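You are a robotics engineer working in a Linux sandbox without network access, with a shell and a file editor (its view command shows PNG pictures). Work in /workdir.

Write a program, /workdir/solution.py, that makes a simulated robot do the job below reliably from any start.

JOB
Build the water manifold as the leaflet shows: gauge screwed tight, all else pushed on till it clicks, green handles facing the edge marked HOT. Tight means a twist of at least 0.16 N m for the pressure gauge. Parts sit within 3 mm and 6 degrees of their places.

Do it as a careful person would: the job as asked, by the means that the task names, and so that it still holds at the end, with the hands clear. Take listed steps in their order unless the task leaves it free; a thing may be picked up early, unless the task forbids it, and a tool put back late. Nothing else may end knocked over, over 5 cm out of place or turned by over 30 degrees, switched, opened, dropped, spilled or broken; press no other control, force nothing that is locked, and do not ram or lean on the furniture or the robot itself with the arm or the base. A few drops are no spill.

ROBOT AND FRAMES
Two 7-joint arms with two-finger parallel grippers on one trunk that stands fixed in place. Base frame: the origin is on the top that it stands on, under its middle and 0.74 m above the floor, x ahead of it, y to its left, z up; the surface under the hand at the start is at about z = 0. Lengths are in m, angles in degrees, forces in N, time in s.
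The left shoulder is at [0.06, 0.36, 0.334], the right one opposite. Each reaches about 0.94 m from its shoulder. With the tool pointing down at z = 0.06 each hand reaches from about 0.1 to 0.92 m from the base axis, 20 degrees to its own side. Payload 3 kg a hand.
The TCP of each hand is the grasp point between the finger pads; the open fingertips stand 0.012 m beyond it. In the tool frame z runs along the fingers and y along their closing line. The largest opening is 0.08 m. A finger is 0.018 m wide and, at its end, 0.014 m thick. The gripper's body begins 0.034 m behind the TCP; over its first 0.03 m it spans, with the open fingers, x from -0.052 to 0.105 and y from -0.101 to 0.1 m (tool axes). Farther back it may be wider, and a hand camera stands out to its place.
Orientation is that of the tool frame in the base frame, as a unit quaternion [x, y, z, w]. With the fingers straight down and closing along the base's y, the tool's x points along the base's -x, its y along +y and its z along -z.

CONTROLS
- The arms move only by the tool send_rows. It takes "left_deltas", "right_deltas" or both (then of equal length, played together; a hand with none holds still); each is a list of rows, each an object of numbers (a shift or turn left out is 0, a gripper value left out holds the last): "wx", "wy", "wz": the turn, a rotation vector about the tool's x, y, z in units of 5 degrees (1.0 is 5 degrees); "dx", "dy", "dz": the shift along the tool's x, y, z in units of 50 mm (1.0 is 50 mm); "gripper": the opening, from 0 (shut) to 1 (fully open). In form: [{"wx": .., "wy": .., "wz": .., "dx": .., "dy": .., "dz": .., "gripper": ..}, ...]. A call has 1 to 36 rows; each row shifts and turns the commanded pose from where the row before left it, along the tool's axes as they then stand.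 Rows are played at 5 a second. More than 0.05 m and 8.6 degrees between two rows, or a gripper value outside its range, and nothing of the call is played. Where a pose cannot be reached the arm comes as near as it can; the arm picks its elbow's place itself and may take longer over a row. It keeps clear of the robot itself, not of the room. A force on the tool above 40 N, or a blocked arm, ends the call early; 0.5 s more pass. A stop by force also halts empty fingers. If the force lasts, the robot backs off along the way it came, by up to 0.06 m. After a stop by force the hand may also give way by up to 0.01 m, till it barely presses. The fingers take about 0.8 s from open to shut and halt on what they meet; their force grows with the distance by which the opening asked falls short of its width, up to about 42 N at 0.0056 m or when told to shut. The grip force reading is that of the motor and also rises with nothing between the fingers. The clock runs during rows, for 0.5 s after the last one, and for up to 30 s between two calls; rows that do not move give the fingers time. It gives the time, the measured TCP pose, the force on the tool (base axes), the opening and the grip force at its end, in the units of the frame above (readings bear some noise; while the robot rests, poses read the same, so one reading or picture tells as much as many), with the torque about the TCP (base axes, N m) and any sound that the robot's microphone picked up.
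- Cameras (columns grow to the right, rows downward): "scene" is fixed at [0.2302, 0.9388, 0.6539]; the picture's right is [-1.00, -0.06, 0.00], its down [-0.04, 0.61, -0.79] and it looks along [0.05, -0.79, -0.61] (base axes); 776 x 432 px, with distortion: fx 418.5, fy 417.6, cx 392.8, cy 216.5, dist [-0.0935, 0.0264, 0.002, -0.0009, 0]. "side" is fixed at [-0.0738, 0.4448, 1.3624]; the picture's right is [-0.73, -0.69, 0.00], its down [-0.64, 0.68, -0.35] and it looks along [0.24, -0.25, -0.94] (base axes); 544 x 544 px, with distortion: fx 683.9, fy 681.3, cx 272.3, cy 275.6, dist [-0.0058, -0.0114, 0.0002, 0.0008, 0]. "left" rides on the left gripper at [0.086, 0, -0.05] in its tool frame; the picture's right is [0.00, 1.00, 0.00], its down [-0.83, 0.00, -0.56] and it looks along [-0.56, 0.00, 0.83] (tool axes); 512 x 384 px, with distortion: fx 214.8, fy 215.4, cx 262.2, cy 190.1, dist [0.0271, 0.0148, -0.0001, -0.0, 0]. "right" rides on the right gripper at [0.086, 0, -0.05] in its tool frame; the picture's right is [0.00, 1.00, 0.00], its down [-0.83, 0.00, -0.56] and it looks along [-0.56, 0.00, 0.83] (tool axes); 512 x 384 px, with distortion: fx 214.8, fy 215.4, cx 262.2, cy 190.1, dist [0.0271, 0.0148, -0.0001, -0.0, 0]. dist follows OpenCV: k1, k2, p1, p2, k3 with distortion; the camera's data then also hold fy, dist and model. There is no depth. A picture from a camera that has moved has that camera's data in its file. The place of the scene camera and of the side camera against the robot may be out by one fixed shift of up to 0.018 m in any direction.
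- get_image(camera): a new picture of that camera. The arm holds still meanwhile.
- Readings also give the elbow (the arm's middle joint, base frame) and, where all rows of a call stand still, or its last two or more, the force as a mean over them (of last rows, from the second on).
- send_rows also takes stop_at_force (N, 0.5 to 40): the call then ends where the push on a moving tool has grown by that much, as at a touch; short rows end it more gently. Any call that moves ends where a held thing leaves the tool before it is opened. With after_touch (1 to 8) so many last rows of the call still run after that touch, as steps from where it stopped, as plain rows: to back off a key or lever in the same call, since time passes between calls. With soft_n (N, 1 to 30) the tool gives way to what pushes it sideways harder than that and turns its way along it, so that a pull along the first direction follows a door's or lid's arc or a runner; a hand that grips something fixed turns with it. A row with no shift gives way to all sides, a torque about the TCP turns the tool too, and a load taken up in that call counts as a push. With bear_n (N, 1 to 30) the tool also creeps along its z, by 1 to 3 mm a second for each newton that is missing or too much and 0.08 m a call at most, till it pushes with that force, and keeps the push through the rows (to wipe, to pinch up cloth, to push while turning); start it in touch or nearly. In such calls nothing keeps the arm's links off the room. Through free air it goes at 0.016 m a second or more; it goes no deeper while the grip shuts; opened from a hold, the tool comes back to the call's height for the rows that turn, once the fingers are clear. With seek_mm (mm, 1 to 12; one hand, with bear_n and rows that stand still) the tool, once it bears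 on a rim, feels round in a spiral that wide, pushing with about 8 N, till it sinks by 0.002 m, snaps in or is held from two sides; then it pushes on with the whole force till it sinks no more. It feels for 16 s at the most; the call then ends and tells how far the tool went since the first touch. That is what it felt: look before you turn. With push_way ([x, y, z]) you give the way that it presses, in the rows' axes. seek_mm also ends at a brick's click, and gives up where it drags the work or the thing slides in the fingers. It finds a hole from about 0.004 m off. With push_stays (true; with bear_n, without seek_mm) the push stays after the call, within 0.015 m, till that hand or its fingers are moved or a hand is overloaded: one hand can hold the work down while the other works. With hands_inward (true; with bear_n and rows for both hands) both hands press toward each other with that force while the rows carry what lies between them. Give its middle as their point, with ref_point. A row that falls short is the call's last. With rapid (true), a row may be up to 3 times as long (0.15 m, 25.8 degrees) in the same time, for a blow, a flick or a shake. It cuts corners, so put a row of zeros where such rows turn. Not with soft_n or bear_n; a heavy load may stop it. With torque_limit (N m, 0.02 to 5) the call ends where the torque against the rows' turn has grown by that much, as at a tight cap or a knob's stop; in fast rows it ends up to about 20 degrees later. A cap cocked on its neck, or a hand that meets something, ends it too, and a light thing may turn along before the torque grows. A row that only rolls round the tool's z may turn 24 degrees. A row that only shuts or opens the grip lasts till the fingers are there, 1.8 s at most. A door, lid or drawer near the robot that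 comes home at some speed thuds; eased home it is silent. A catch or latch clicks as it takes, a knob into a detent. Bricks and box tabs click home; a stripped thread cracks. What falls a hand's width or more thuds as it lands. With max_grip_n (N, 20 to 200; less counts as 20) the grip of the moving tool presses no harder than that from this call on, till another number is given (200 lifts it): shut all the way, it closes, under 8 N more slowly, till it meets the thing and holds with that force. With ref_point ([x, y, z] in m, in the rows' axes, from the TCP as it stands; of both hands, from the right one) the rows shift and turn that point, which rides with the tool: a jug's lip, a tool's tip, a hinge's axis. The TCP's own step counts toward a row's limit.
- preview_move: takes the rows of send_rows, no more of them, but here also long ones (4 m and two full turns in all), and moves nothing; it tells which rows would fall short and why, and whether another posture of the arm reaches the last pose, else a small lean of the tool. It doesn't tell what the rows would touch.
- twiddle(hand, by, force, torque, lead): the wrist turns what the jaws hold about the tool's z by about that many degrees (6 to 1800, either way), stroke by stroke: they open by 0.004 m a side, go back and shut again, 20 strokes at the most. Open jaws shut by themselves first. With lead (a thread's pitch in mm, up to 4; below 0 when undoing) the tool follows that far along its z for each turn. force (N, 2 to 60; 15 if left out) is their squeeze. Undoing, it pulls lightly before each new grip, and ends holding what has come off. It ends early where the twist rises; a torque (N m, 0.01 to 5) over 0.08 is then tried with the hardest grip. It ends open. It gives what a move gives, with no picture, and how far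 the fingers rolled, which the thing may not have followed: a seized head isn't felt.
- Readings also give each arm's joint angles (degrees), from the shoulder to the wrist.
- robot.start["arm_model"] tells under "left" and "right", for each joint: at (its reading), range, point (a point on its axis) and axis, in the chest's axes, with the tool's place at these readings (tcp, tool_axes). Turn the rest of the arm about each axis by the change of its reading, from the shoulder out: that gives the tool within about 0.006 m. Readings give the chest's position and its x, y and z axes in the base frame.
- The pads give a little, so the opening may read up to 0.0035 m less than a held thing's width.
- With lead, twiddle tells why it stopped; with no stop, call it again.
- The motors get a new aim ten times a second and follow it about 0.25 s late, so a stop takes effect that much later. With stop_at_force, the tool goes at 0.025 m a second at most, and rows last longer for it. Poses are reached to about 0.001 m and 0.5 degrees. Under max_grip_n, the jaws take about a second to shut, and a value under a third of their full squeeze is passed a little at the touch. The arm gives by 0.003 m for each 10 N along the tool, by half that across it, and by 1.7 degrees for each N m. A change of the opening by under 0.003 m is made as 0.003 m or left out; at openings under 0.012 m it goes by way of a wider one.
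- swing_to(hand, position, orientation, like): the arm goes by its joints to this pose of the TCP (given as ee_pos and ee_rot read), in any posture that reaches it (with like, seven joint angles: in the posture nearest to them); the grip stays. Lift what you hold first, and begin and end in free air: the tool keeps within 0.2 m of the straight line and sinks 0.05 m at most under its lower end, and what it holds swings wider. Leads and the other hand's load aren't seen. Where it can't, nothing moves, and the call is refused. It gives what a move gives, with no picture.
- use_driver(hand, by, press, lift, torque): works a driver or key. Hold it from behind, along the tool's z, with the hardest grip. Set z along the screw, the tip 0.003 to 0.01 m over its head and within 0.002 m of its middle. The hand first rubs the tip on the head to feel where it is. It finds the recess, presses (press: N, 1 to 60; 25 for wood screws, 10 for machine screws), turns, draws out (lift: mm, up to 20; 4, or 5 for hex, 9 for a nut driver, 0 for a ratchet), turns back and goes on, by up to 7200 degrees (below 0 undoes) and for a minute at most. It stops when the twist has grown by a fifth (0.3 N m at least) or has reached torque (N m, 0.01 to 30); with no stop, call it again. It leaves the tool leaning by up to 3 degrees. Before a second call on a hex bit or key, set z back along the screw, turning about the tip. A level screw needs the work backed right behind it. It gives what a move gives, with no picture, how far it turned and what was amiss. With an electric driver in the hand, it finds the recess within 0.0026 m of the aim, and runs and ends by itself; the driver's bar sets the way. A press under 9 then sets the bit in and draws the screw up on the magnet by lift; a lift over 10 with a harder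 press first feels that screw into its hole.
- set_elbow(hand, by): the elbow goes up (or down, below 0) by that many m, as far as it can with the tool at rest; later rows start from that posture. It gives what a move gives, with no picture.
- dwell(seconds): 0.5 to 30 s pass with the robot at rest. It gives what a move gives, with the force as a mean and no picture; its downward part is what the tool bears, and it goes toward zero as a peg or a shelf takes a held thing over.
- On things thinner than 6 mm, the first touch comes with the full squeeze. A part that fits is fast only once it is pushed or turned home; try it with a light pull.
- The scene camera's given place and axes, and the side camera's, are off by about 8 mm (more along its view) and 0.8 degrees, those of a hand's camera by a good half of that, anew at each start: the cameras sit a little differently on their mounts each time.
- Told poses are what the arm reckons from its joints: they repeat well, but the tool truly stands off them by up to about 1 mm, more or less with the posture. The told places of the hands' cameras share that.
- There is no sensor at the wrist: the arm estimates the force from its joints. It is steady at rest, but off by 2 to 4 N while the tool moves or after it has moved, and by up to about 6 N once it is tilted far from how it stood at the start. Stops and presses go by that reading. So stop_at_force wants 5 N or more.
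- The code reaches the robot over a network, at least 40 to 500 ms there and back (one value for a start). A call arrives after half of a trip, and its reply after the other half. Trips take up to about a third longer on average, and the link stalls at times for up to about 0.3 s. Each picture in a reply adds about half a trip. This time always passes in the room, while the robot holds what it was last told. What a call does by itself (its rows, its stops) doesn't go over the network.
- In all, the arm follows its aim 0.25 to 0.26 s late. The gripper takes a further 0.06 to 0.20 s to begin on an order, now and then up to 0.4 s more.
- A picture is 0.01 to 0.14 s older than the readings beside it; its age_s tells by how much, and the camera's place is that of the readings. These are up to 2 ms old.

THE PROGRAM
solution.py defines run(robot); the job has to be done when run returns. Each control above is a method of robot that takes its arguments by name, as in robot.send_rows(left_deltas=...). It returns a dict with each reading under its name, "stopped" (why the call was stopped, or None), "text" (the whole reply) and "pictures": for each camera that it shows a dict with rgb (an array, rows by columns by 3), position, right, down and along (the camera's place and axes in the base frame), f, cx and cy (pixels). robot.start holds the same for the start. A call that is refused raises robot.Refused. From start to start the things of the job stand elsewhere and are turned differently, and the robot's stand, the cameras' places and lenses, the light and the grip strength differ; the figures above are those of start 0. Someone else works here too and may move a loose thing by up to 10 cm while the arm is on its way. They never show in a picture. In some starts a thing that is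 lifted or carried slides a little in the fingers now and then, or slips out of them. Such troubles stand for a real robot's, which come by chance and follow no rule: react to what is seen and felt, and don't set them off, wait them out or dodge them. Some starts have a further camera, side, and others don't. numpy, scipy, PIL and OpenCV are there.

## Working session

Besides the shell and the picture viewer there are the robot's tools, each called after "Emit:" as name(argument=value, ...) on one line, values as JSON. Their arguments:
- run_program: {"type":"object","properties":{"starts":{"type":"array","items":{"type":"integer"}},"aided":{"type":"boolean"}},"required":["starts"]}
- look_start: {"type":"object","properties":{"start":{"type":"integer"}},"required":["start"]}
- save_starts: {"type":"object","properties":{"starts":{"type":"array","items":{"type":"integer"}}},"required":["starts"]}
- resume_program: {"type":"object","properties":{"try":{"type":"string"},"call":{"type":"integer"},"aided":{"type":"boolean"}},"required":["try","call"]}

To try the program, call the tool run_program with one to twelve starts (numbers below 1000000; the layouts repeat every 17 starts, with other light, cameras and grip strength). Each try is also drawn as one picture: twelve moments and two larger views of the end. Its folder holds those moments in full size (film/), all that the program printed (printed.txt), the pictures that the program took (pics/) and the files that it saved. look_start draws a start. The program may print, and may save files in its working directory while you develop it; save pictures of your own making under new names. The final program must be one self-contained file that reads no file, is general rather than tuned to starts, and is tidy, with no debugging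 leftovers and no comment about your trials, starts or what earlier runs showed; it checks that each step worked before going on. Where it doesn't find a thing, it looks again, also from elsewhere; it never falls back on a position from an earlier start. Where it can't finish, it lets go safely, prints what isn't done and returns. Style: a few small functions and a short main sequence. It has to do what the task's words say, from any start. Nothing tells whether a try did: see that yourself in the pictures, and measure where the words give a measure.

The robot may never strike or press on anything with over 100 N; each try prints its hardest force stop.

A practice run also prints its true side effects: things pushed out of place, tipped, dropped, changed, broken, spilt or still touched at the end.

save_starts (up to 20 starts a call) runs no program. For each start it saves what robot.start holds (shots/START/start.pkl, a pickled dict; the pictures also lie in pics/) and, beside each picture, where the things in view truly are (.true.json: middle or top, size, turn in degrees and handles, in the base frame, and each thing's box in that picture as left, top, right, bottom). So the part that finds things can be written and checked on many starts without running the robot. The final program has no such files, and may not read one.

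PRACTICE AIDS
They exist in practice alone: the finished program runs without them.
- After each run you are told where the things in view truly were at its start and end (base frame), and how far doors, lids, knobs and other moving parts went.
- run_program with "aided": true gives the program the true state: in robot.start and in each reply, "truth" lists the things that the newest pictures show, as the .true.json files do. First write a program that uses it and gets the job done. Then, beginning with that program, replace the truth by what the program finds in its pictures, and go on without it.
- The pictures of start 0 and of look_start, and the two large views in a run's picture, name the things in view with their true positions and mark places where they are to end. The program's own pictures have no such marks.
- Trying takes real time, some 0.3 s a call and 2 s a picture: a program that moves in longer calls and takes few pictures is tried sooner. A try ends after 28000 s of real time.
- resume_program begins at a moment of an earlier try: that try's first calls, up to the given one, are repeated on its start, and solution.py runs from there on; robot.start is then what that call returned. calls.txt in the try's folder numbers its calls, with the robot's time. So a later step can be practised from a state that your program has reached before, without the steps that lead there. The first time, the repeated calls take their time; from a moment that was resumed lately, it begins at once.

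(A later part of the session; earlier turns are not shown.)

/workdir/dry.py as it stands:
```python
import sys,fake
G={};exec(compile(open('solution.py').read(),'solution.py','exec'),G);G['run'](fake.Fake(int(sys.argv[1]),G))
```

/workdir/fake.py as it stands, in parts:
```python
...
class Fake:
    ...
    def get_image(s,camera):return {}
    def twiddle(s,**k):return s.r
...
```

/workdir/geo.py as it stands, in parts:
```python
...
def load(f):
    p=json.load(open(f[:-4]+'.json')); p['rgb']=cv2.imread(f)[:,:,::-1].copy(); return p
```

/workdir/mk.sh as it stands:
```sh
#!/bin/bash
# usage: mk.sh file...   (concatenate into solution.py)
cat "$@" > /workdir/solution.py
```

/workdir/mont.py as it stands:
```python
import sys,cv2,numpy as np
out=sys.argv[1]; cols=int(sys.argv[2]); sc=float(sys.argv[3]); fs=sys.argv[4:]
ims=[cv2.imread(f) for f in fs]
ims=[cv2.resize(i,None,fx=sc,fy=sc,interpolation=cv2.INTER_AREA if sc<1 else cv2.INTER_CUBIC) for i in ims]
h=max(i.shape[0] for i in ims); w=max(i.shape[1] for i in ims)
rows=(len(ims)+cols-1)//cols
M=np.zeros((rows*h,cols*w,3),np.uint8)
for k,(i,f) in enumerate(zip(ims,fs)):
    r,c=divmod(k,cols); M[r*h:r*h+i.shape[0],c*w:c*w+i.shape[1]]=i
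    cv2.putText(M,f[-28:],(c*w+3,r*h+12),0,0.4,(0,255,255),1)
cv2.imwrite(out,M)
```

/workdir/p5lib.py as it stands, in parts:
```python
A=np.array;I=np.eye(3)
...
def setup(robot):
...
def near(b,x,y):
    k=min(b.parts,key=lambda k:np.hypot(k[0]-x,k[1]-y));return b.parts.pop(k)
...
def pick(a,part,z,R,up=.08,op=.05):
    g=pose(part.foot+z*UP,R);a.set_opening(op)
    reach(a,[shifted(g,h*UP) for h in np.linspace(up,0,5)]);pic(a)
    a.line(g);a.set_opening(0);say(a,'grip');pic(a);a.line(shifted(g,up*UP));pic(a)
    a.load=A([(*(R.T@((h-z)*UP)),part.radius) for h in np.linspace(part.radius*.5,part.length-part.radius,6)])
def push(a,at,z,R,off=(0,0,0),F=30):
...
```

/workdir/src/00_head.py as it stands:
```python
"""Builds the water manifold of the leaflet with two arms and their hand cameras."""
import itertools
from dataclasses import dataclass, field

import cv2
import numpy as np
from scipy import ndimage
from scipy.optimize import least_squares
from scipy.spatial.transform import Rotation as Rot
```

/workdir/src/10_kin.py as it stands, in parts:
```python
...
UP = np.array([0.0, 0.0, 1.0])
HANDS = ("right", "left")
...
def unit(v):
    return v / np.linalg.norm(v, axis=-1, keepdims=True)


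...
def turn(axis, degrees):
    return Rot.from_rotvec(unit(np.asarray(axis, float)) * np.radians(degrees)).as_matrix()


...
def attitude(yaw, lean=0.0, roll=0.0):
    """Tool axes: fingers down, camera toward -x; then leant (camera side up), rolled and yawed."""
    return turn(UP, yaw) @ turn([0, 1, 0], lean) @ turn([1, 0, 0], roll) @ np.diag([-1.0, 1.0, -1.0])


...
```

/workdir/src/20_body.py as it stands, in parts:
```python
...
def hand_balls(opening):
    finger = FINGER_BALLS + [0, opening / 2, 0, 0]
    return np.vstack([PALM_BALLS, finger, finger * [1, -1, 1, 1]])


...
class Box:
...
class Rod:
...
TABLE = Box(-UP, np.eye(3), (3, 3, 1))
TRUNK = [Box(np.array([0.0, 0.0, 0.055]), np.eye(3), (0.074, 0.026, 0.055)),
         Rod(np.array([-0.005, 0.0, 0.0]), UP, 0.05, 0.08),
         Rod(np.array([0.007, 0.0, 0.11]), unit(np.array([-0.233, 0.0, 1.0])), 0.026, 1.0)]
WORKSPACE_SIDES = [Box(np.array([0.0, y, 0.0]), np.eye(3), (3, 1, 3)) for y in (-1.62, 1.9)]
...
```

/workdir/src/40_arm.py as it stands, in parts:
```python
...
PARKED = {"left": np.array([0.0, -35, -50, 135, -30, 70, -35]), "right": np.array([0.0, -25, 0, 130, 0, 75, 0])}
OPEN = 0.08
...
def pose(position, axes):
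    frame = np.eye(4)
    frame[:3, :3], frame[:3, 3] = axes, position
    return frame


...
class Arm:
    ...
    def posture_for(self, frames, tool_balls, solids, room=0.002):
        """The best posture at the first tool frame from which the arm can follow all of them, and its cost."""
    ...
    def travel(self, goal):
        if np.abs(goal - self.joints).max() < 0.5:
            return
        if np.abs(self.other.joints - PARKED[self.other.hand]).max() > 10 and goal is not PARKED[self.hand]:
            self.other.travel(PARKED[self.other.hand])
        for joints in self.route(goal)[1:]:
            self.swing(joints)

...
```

View /workdir/v/a.png

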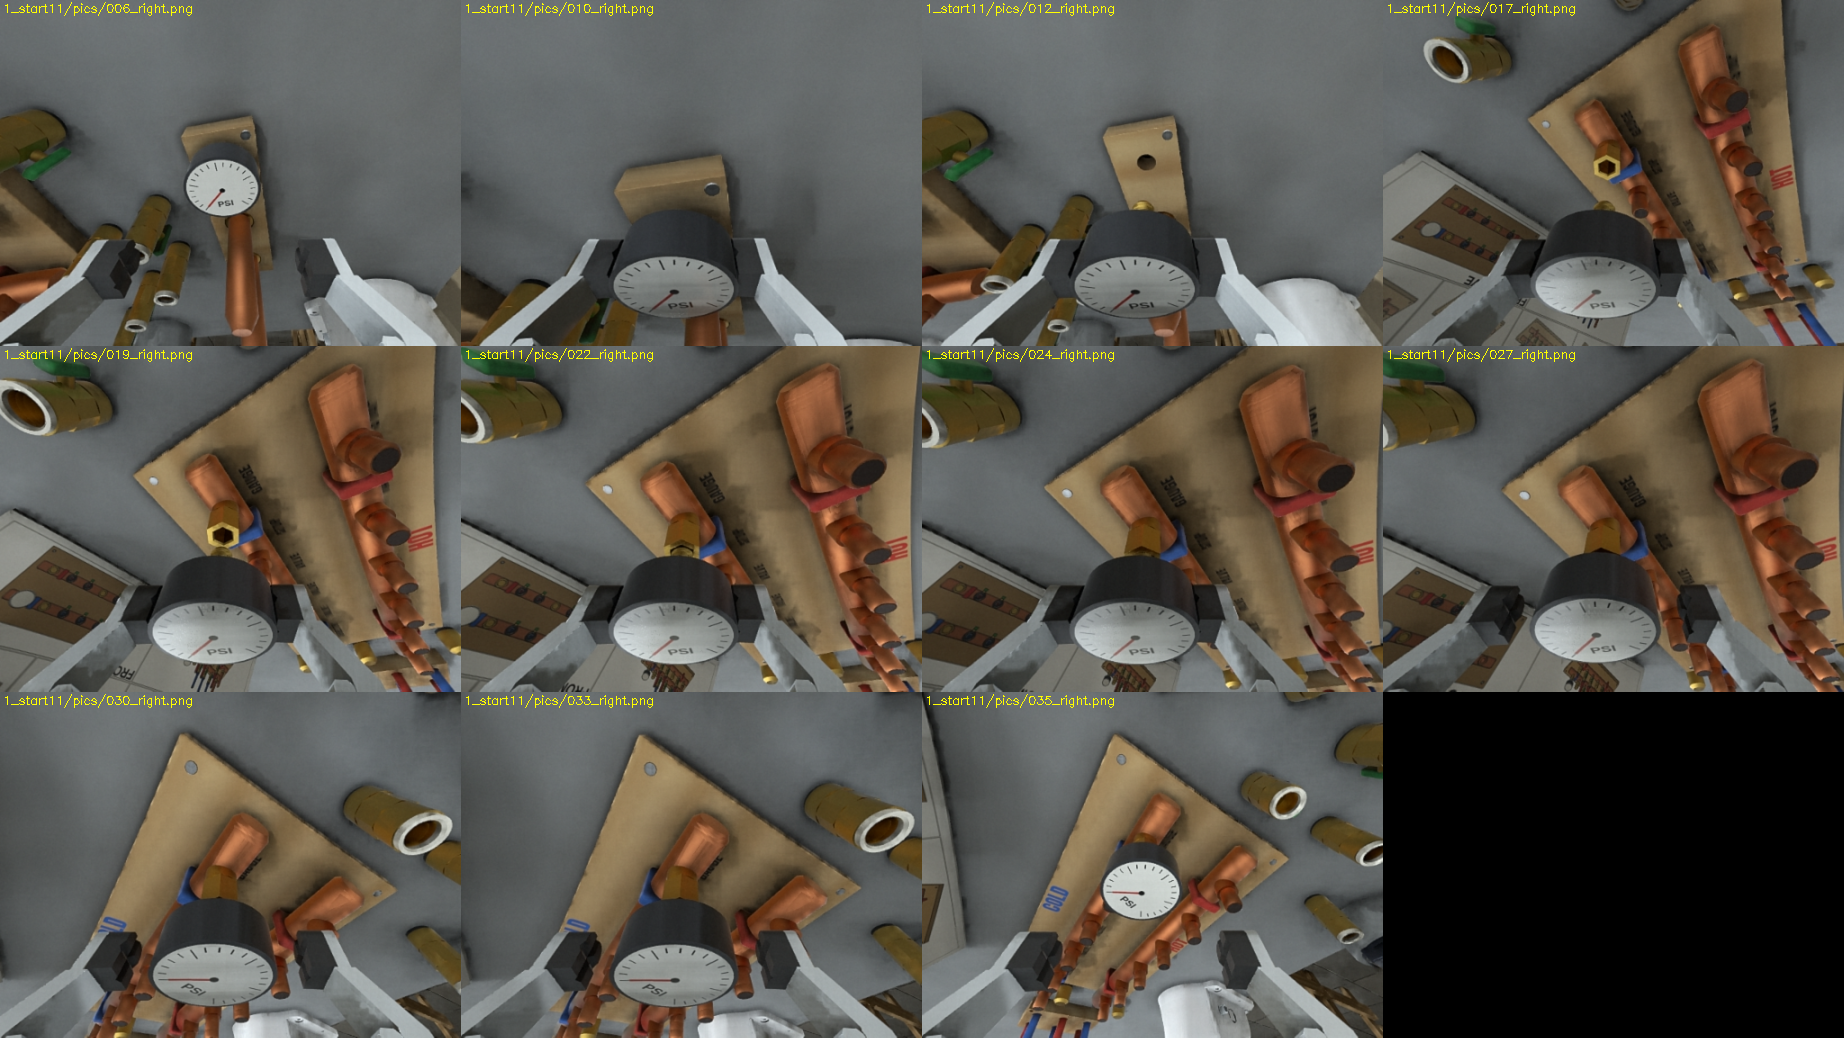

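View /workdir/runs/011_start11/film.png

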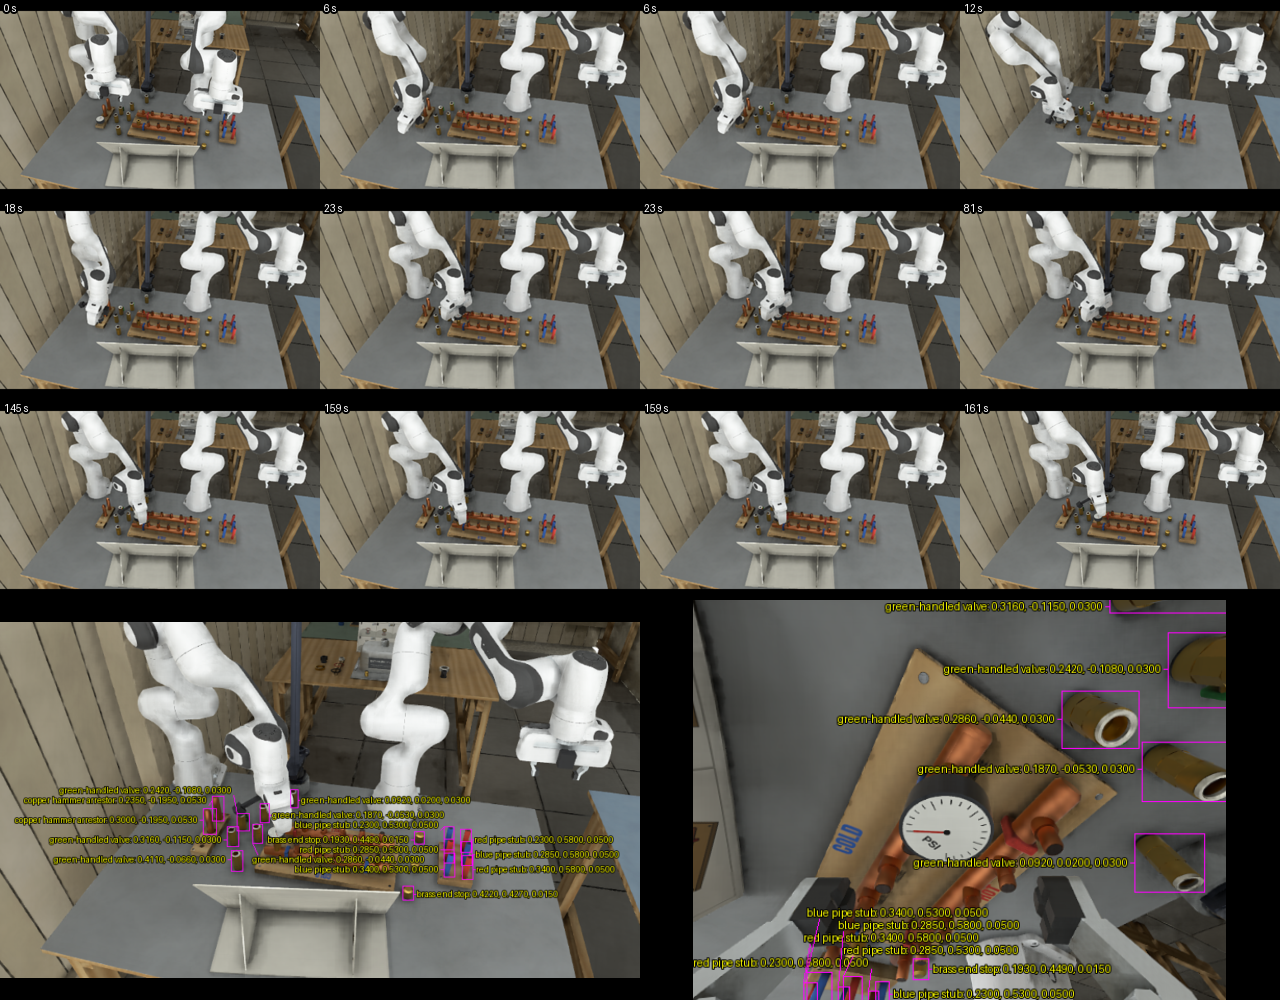

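```bash
cd /workdir && cat > p7.py <<'E'
def run(robot):
    for t in (0.16,0.22,0.26,0.3,0.35,0.4,0.5,0.6,0.8):
        r=robot.twiddle(hand='right',by=120,lead=1.4,torque=t)
        print(t,[l[:70] for l in r['text'].split('\n') if not l.startswith(('left','right_','chest','time'))],r['right_ee_pos'][2],round(Rot.from_quat(r['right_ee_rot']).as_euler('zyx',degrees=True)[0],1))
        robot.get_image(camera='right')
        if 'crack' in r['text']:break
E
./mk.sh src/00_head.py p7.py
```

```text
(no output)
```

Emit:
resume_program(try="011_start11", call=25)

```text
start 11: the program ran to its end; ended at 288 s after 18 calls; force stops 0; side effects: none; picture: runs/012_start11/film.png
truly, at the start (base frame, m): copper hammer arrestor middle [0.235, -0.195, 0.053], turned -98.0 degrees; green-handled valve middle [0.092, 0.02, 0.03], turned -95.0 degrees; red pipe stub middle [0.23, 0.58, 0.05], turned -90.0 degrees; brass end stop middle [0.193, 0.449, 0.015], turned -86.0 degrees; green-handled valve middle [0.187, -0.053, 0.03], turned -96.0 degrees; red pipe stub middle [0.285, 0.53, 0.05], turned -90.0 degrees; green-handled valve middle [0.286, -0.044, 0.03], turned -88.0 degrees; red pipe stub middle [0.34, 0.58, 0.05], turned -90.0 degrees; brass end stop middle [0.422, 0.427, 0.015], turned -97.0 degrees; copper hammer arrestor middle [0.3, -0.195, 0.053], turned -98.0 degrees; green-handled valve middle [0.242, -0.108, 0.03], turned -116.0 degrees; blue pipe stub middle [0.23, 0.53, 0.05], turned -90.0 degrees; green-handled valve middle [0.411, -0.066, 0.03], turned -56.0 degrees; blue pipe stub middle [0.285, 0.58, 0.05], turned -90.0 degrees; green-handled valve middle [0.316, -0.115, 0.03], turned -73.0 degrees; blue pipe stub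 middle [0.34, 0.53, 0.05], turned -90.0 degrees
truly, at the end (base frame, m): copper hammer arrestor middle [0.235, -0.195, 0.053], turned -98.0 degrees; green-handled valve middle [0.092, 0.02, 0.03], turned -95.0 degrees; red pipe stub middle [0.23, 0.58, 0.05], turned -90.0 degrees; brass end stop middle [0.193, 0.449, 0.015], turned -86.0 degrees; green-handled valve middle [0.187, -0.053, 0.03], turned -96.0 degrees; red pipe stub middle [0.285, 0.53, 0.05], turned -90.0 degrees; green-handled valve middle [0.286, -0.044, 0.03], turned -88.0 degrees; red pipe stub middle [0.34, 0.58, 0.05], turned -90.0 degrees; brass end stop middle [0.422, 0.427, 0.015], turned -97.0 degrees; copper hammer arrestor middle [0.3, -0.195, 0.053], turned -98.0 degrees; green-handled valve middle [0.242, -0.108, 0.03], turned -116.0 degrees; blue pipe stub middle [0.23, 0.53, 0.05], turned -90.0 degrees; green-handled valve middle [0.411, -0.066, 0.03], turned -56.0 degrees; blue pipe stub middle [0.285, 0.58, 0.05], turned -90.0 degrees; green-handled valve middle [0.316, -0.115, 0.03], turned -73.0 degrees; blue pipe stub middle [0.34, 0.53, 0.05], turned -90.0 degrees
0.16 ['fingers rolled: 0.0', 'strokes: 2', 'stopped: the twist at the wrist rose to the torque asked for'] 0.1082 57.6
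0.22 ['fingers rolled: 1.0', 'strokes: 2', 'stopped: the twist at the wrist rose to the torque asked for'] 0.1081 59.1
0.26 ['fingers rolled: 2.0', 'strokes: 2', 'stopped: the twist at the wrist rose to the torque asked for'] 0.1081 62.2
0.3 ['fingers rolled: 1.0', 'strokes: 2', 'stopped: the twist at the wrist rose to the torque asked for'] 0.108 70.0
0.35 ['fingers rolled: 1.0', 'strokes: 2', 'stopped: the twist at the wrist rose to the torque asked for'] 0.1076 78.8
0.4 ['fingers rolled: 2.0', 'strokes: 2', 'stopped: the twist at the wrist rose to the torque asked for'] 0.1073 86.6
0.5 ['fingers rolled: 1.0', 'strokes: 2', 'stopped: the twist at the wrist rose to the torque asked for'] 0.1073 101.6
0.6 ['fingers rolled: 17.0', 'strokes: 2', 'stopped: the twist at the wrist rose to the torque asked for'] 0.1074 126.5
0.8 ['fingers rolled: 120.0', 'strokes: 3'] 0.1094 126.7
```

```bash
cd /workdir && python mont.py v/a.png 5 0.7 runs/011_start11/pics/033_right.png $(ls runs/012_start11/pics/*right.png | tail -9)
```

```text
(no output)
```

View /workdir/v/a.png

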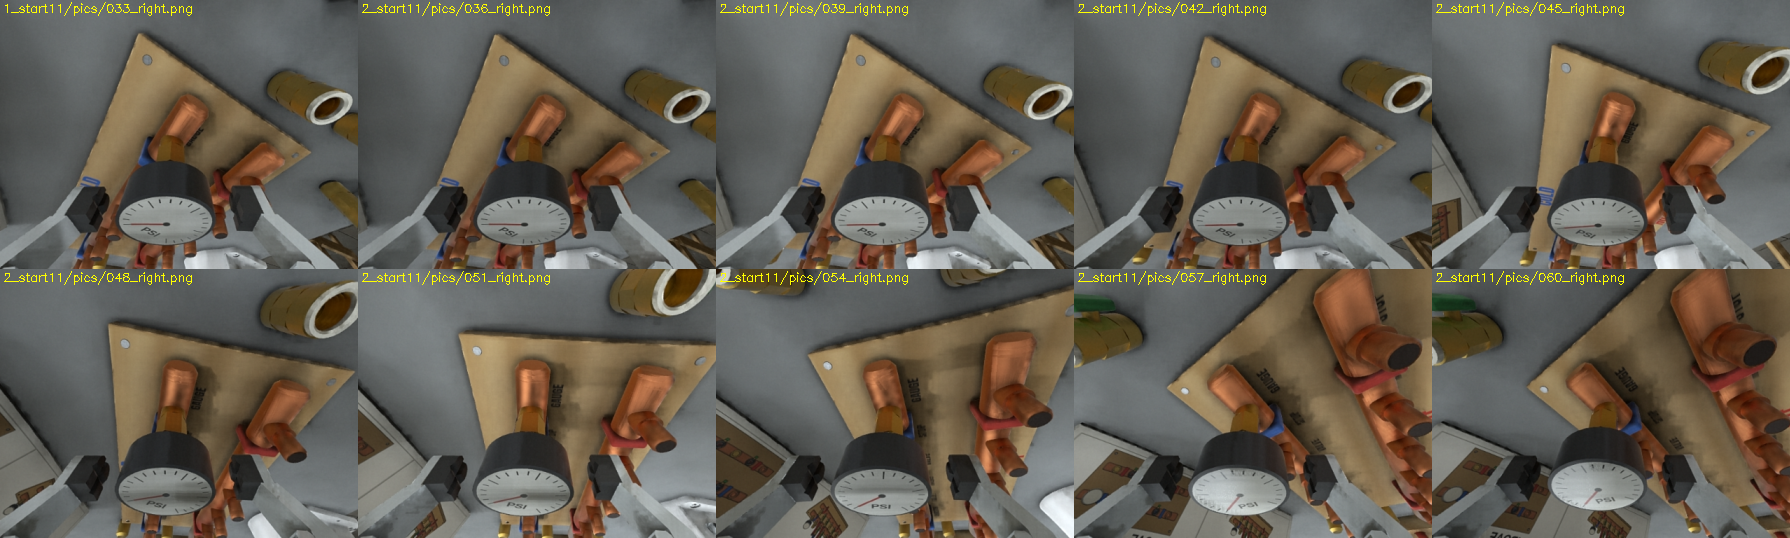

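```bash
cd /workdir && cat > p6.py <<'E'
def run(robot):
    b=setup(robot);L,R=b.arms['left'],b.arms['right']
    L.travel(PARKED['left'])
    v=near(b,422,427);pick(L,v,.02,attitude(0,0));push(L,[.267,.219,.079],.02,attitude(0,20),(0,0,0)) if 0 else push(L,[.363,.103,.079],.02,attitude(0),(0,3,0))
    b.parts[4,9999]=Rod(A([.363,.103,.06]),UP,.0135,.03)
    v=near(b,291,-44);pick(R,v,.05,attitude(2));push(R,[.363,.277,.079],.05,attitude(0))
    b.parts[1,9999]=Rod(A([.363,.277,.06]),UP,.0135,.06)
    v=near(b,192,-53);pick(R,v,.05,attitude(-6,30));push(R,[.267,.277,.079],.05,attitude(0,30),(1.5,1.5,0))
    b.parts[2,9999]=Rod(A([.267,.277,.06]),UP,.0135,.06)
    v=near(b,300,-195);pick(R,v,.092,attitude(0,20),.05);push(R,[.267,.335,.079],.092,attitude(0,20),(-2,0,0))
    b.parts[3,9999]=Rod(A([.267,.335,.06]),UP,.0135,.106)
    v=near(b,340,530);pick(L,v,.088,attitude(0,0),.05,.035);push(L,[.363,.277,.12],.088,attitude(0),(0,2,0))
    b.parts[5,9999]=Rod(A([.363,.277,.1]),UP,.008,.1)
    v=near(b,285,530);pick(L,v,.088,attitude(0,25),.05,.035);push(L,[.267,.277,.12],.088,attitude(0,25),(2,0,0))
E
./mk.sh src/{00,10,20,40}_*.py p5lib.py p6.py; python dry.py 11 2>&1 | grep "posture\|Error" | cut -c1-150 | tail -14
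```

```text
posture None inf
    j,c=a.posture_for(frames,hand_balls(op or a.opening),a.bench.solids());print('posture',None if j is None else j.round(),round(c,2));a.travel(j)
TypeError: unsupported operand type(s) for -: 'NoneType' and 'float'
```

```bash
cd /workdir && cat > p8.py <<'E'
A=np.array;I=np.eye(3)
LENS=A([.086,0,-.05]);SIGHT=unit(A([-.40,0,.92]))
class Bench:
    def solids(s): return [TABLE]+TRUNK+WORKSPACE_SIDES+s.fix
def look(a,aim,dist,atts):
    for y,l in atts:
        R=attitude(y,l);f=pose(A(aim)-R@(LENS+dist*SIGHT),R)
        j,c=a.posture_for([f],hand_balls(OPEN),a.bench.solids(),room=.015)
        if j is not None and c<3:
            a.travel(j);a.robot.get_image(camera=a.hand);print(a.hand[0],y,l,round(c,1),end=' | ',file=LOG);return
    print(a.hand,aim,atts[0],'none',end=' | ',file=LOG)
import sys
LOG=sys.stdout if 'dry' in sys.argv[0] else open('log.txt','w')
def run(robot):
    b=Bench();b.arms={h:Arm(robot,h,b) for h in HANDS};L,R=b.arms['left'],b.arms['right']
    b.fix=[Box(A([.6,.15,0]),I,(.3,.45,.27)),Box(A([.35,.15,0]),I,(.27,.5,.11))]
    b.fix[1]=Box(A([.4,.15,0]),I,(.27,.5,.11))
    L.travel(PARKED['left'])
    for y in(-.05,.1,.25):look(R,(.36,y,0),.41,[(0,15),(0,25)])
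    T=turn([0,1,0],30);b.fix[0]=Box(A([.44,.17,0])+T@A([.01,0,.15]),T,(.01,.32,.15))
    for a,s in((R,1),(L,-1)):
        c=A([.315,.19-.05*s,.079])
        look(a,c,.2,[(0,30),(0,15)]);look(a,c,.17,[(90*s,30),(90*s,15),(60*s,15)]);look(a,c,.2,[(170*s,15),(150*s,0),(130*s,0)]);look(a,c,.17,[(-60*s,15),(-60*s,0),(-40*s,15)])
        for x,d in((.4,.28),(.2,.28),(.3,.37)):
            look(a,(x,.19-d*s,.05),.23,[(0,30),(0,15),(30*s,30),(-30*s,30),(90*s,30)])
E
./mk.sh src/{00,10,20,40}_*.py p8.py; for s in 0 5 11; do time python dry.py $s; echo; done 2>&1 | grep -v "^user\|^sys\|^$"; for s in $(seq 0 16); do python -c "
import pickle;d=pickle.load(open('shots/$s/start.pkl','rb'));print($s,d['left_ee_pos'],d['right_ee_pos'])"; done
```

```text
r 0 15 0.5 | r 0 15 0.6 | r 0 15 0.6 | r 0 30 0.6 | r 90 30 1.0 | r 170 15 0.9 | r -60 15 0.9 | r 0 15 0.3 | r 0 30 0.5 | r 0 30 0.5 | l 0 30 0.2 | l -90 30 0.5 | l -130 0 3.0 | l 60 15 2.3 | l 0 15 0.2 | l 0 30 0.9 | l 0 30 0.7 | 
real	0m1.423s
r 0 15 0.5 | r 0 15 0.6 | r 0 15 0.6 | r 0 30 0.6 | r 90 30 1.0 | r 170 15 0.9 | r -60 15 0.9 | r 0 15 0.3 | r 0 30 0.5 | r 0 30 0.5 | l 0 30 0.2 | l -90 30 0.5 | l -130 0 3.0 | l 60 15 2.3 | l 0 15 0.2 | l 0 30 0.9 | l 0 30 0.7 | 
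real	0m1.049s
r 0 15 0.5 | r 0 15 0.6 | r 0 15 0.6 | r 0 30 0.6 | r 90 30 1.0 | r 170 15 0.9 | r -60 15 0.9 | r 0 15 0.3 | r 0 30 0.5 | r 0 30 0.5 | l 0 30 0.2 | l -90 30 0.5 | l -130 0 3.0 | l 60 15 2.3 | l 0 15 0.2 | l 0 30 0.9 | l 0 30 0.7 | 
real	0m1.150s
0 [0.4167, 0.439, 0.3693] [0.5554, -0.0702, 0.2742]
1 [0.4648, 0.4889, 0.3745] [0.6567, -0.0038, 0.3021]
2 [0.5199, 0.4434, 0.2767] [0.5792, 0.0093, 0.2947]
3 [0.4745, 0.4615, 0.3006] [0.4852, 0.0164, 0.293]
4 [0.4657, 0.4262, 0.3474] [0.6189, 0.003, 0.3061]
5 [0.4834, 0.4804, 0.316] [0.6502, -0.0786, 0.2866]
6 [0.4726, 0.4777, 0.2856] [0.579, -0.0476, 0.3264]
7 [0.3619, 0.4277, 0.2772] [0.5649, -0.0432, 0.3421]
8 [0.4608, 0.4889, 0.3501] [0.6257, -0.0328, 0.3349]
9 [0.4582, 0.4913, 0.3458] [0.5882, -0.0423, 0.3452]
10 [0.4692, 0.4179, 0.3292] [0.6489, -0.0083, 0.2929]
11 [0.4995, 0.449, 0.3188] [0.5139, -0.0235, 0.3472]
12 [0.4801, 0.4695, 0.352] [0.4841, 0.0285, 0.3595]
13 [0.4186, 0.5251, 0.357] [0.4843, 0.0235, 0.3052]
14 [0.5127, 0.4346, 0.2818] [0.5574, -0.0214, 0.3274]
15 [0.4766, 0.491, 0.38] [0.6944, -0.36, 0.2408]
16 [0.445, 0.3533, 0.3419] [0.6944, -0.3602, 0.2407]
```

```bash
cd /workdir && sed -i 's/c<3:/c<2.6:/' p8.py && ./mk.sh src/{00,10,20,40}_*.py p8.py && for s in 15 2 7; do python dry.py $s | wc -c; done
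```

```text
259
259
259
```

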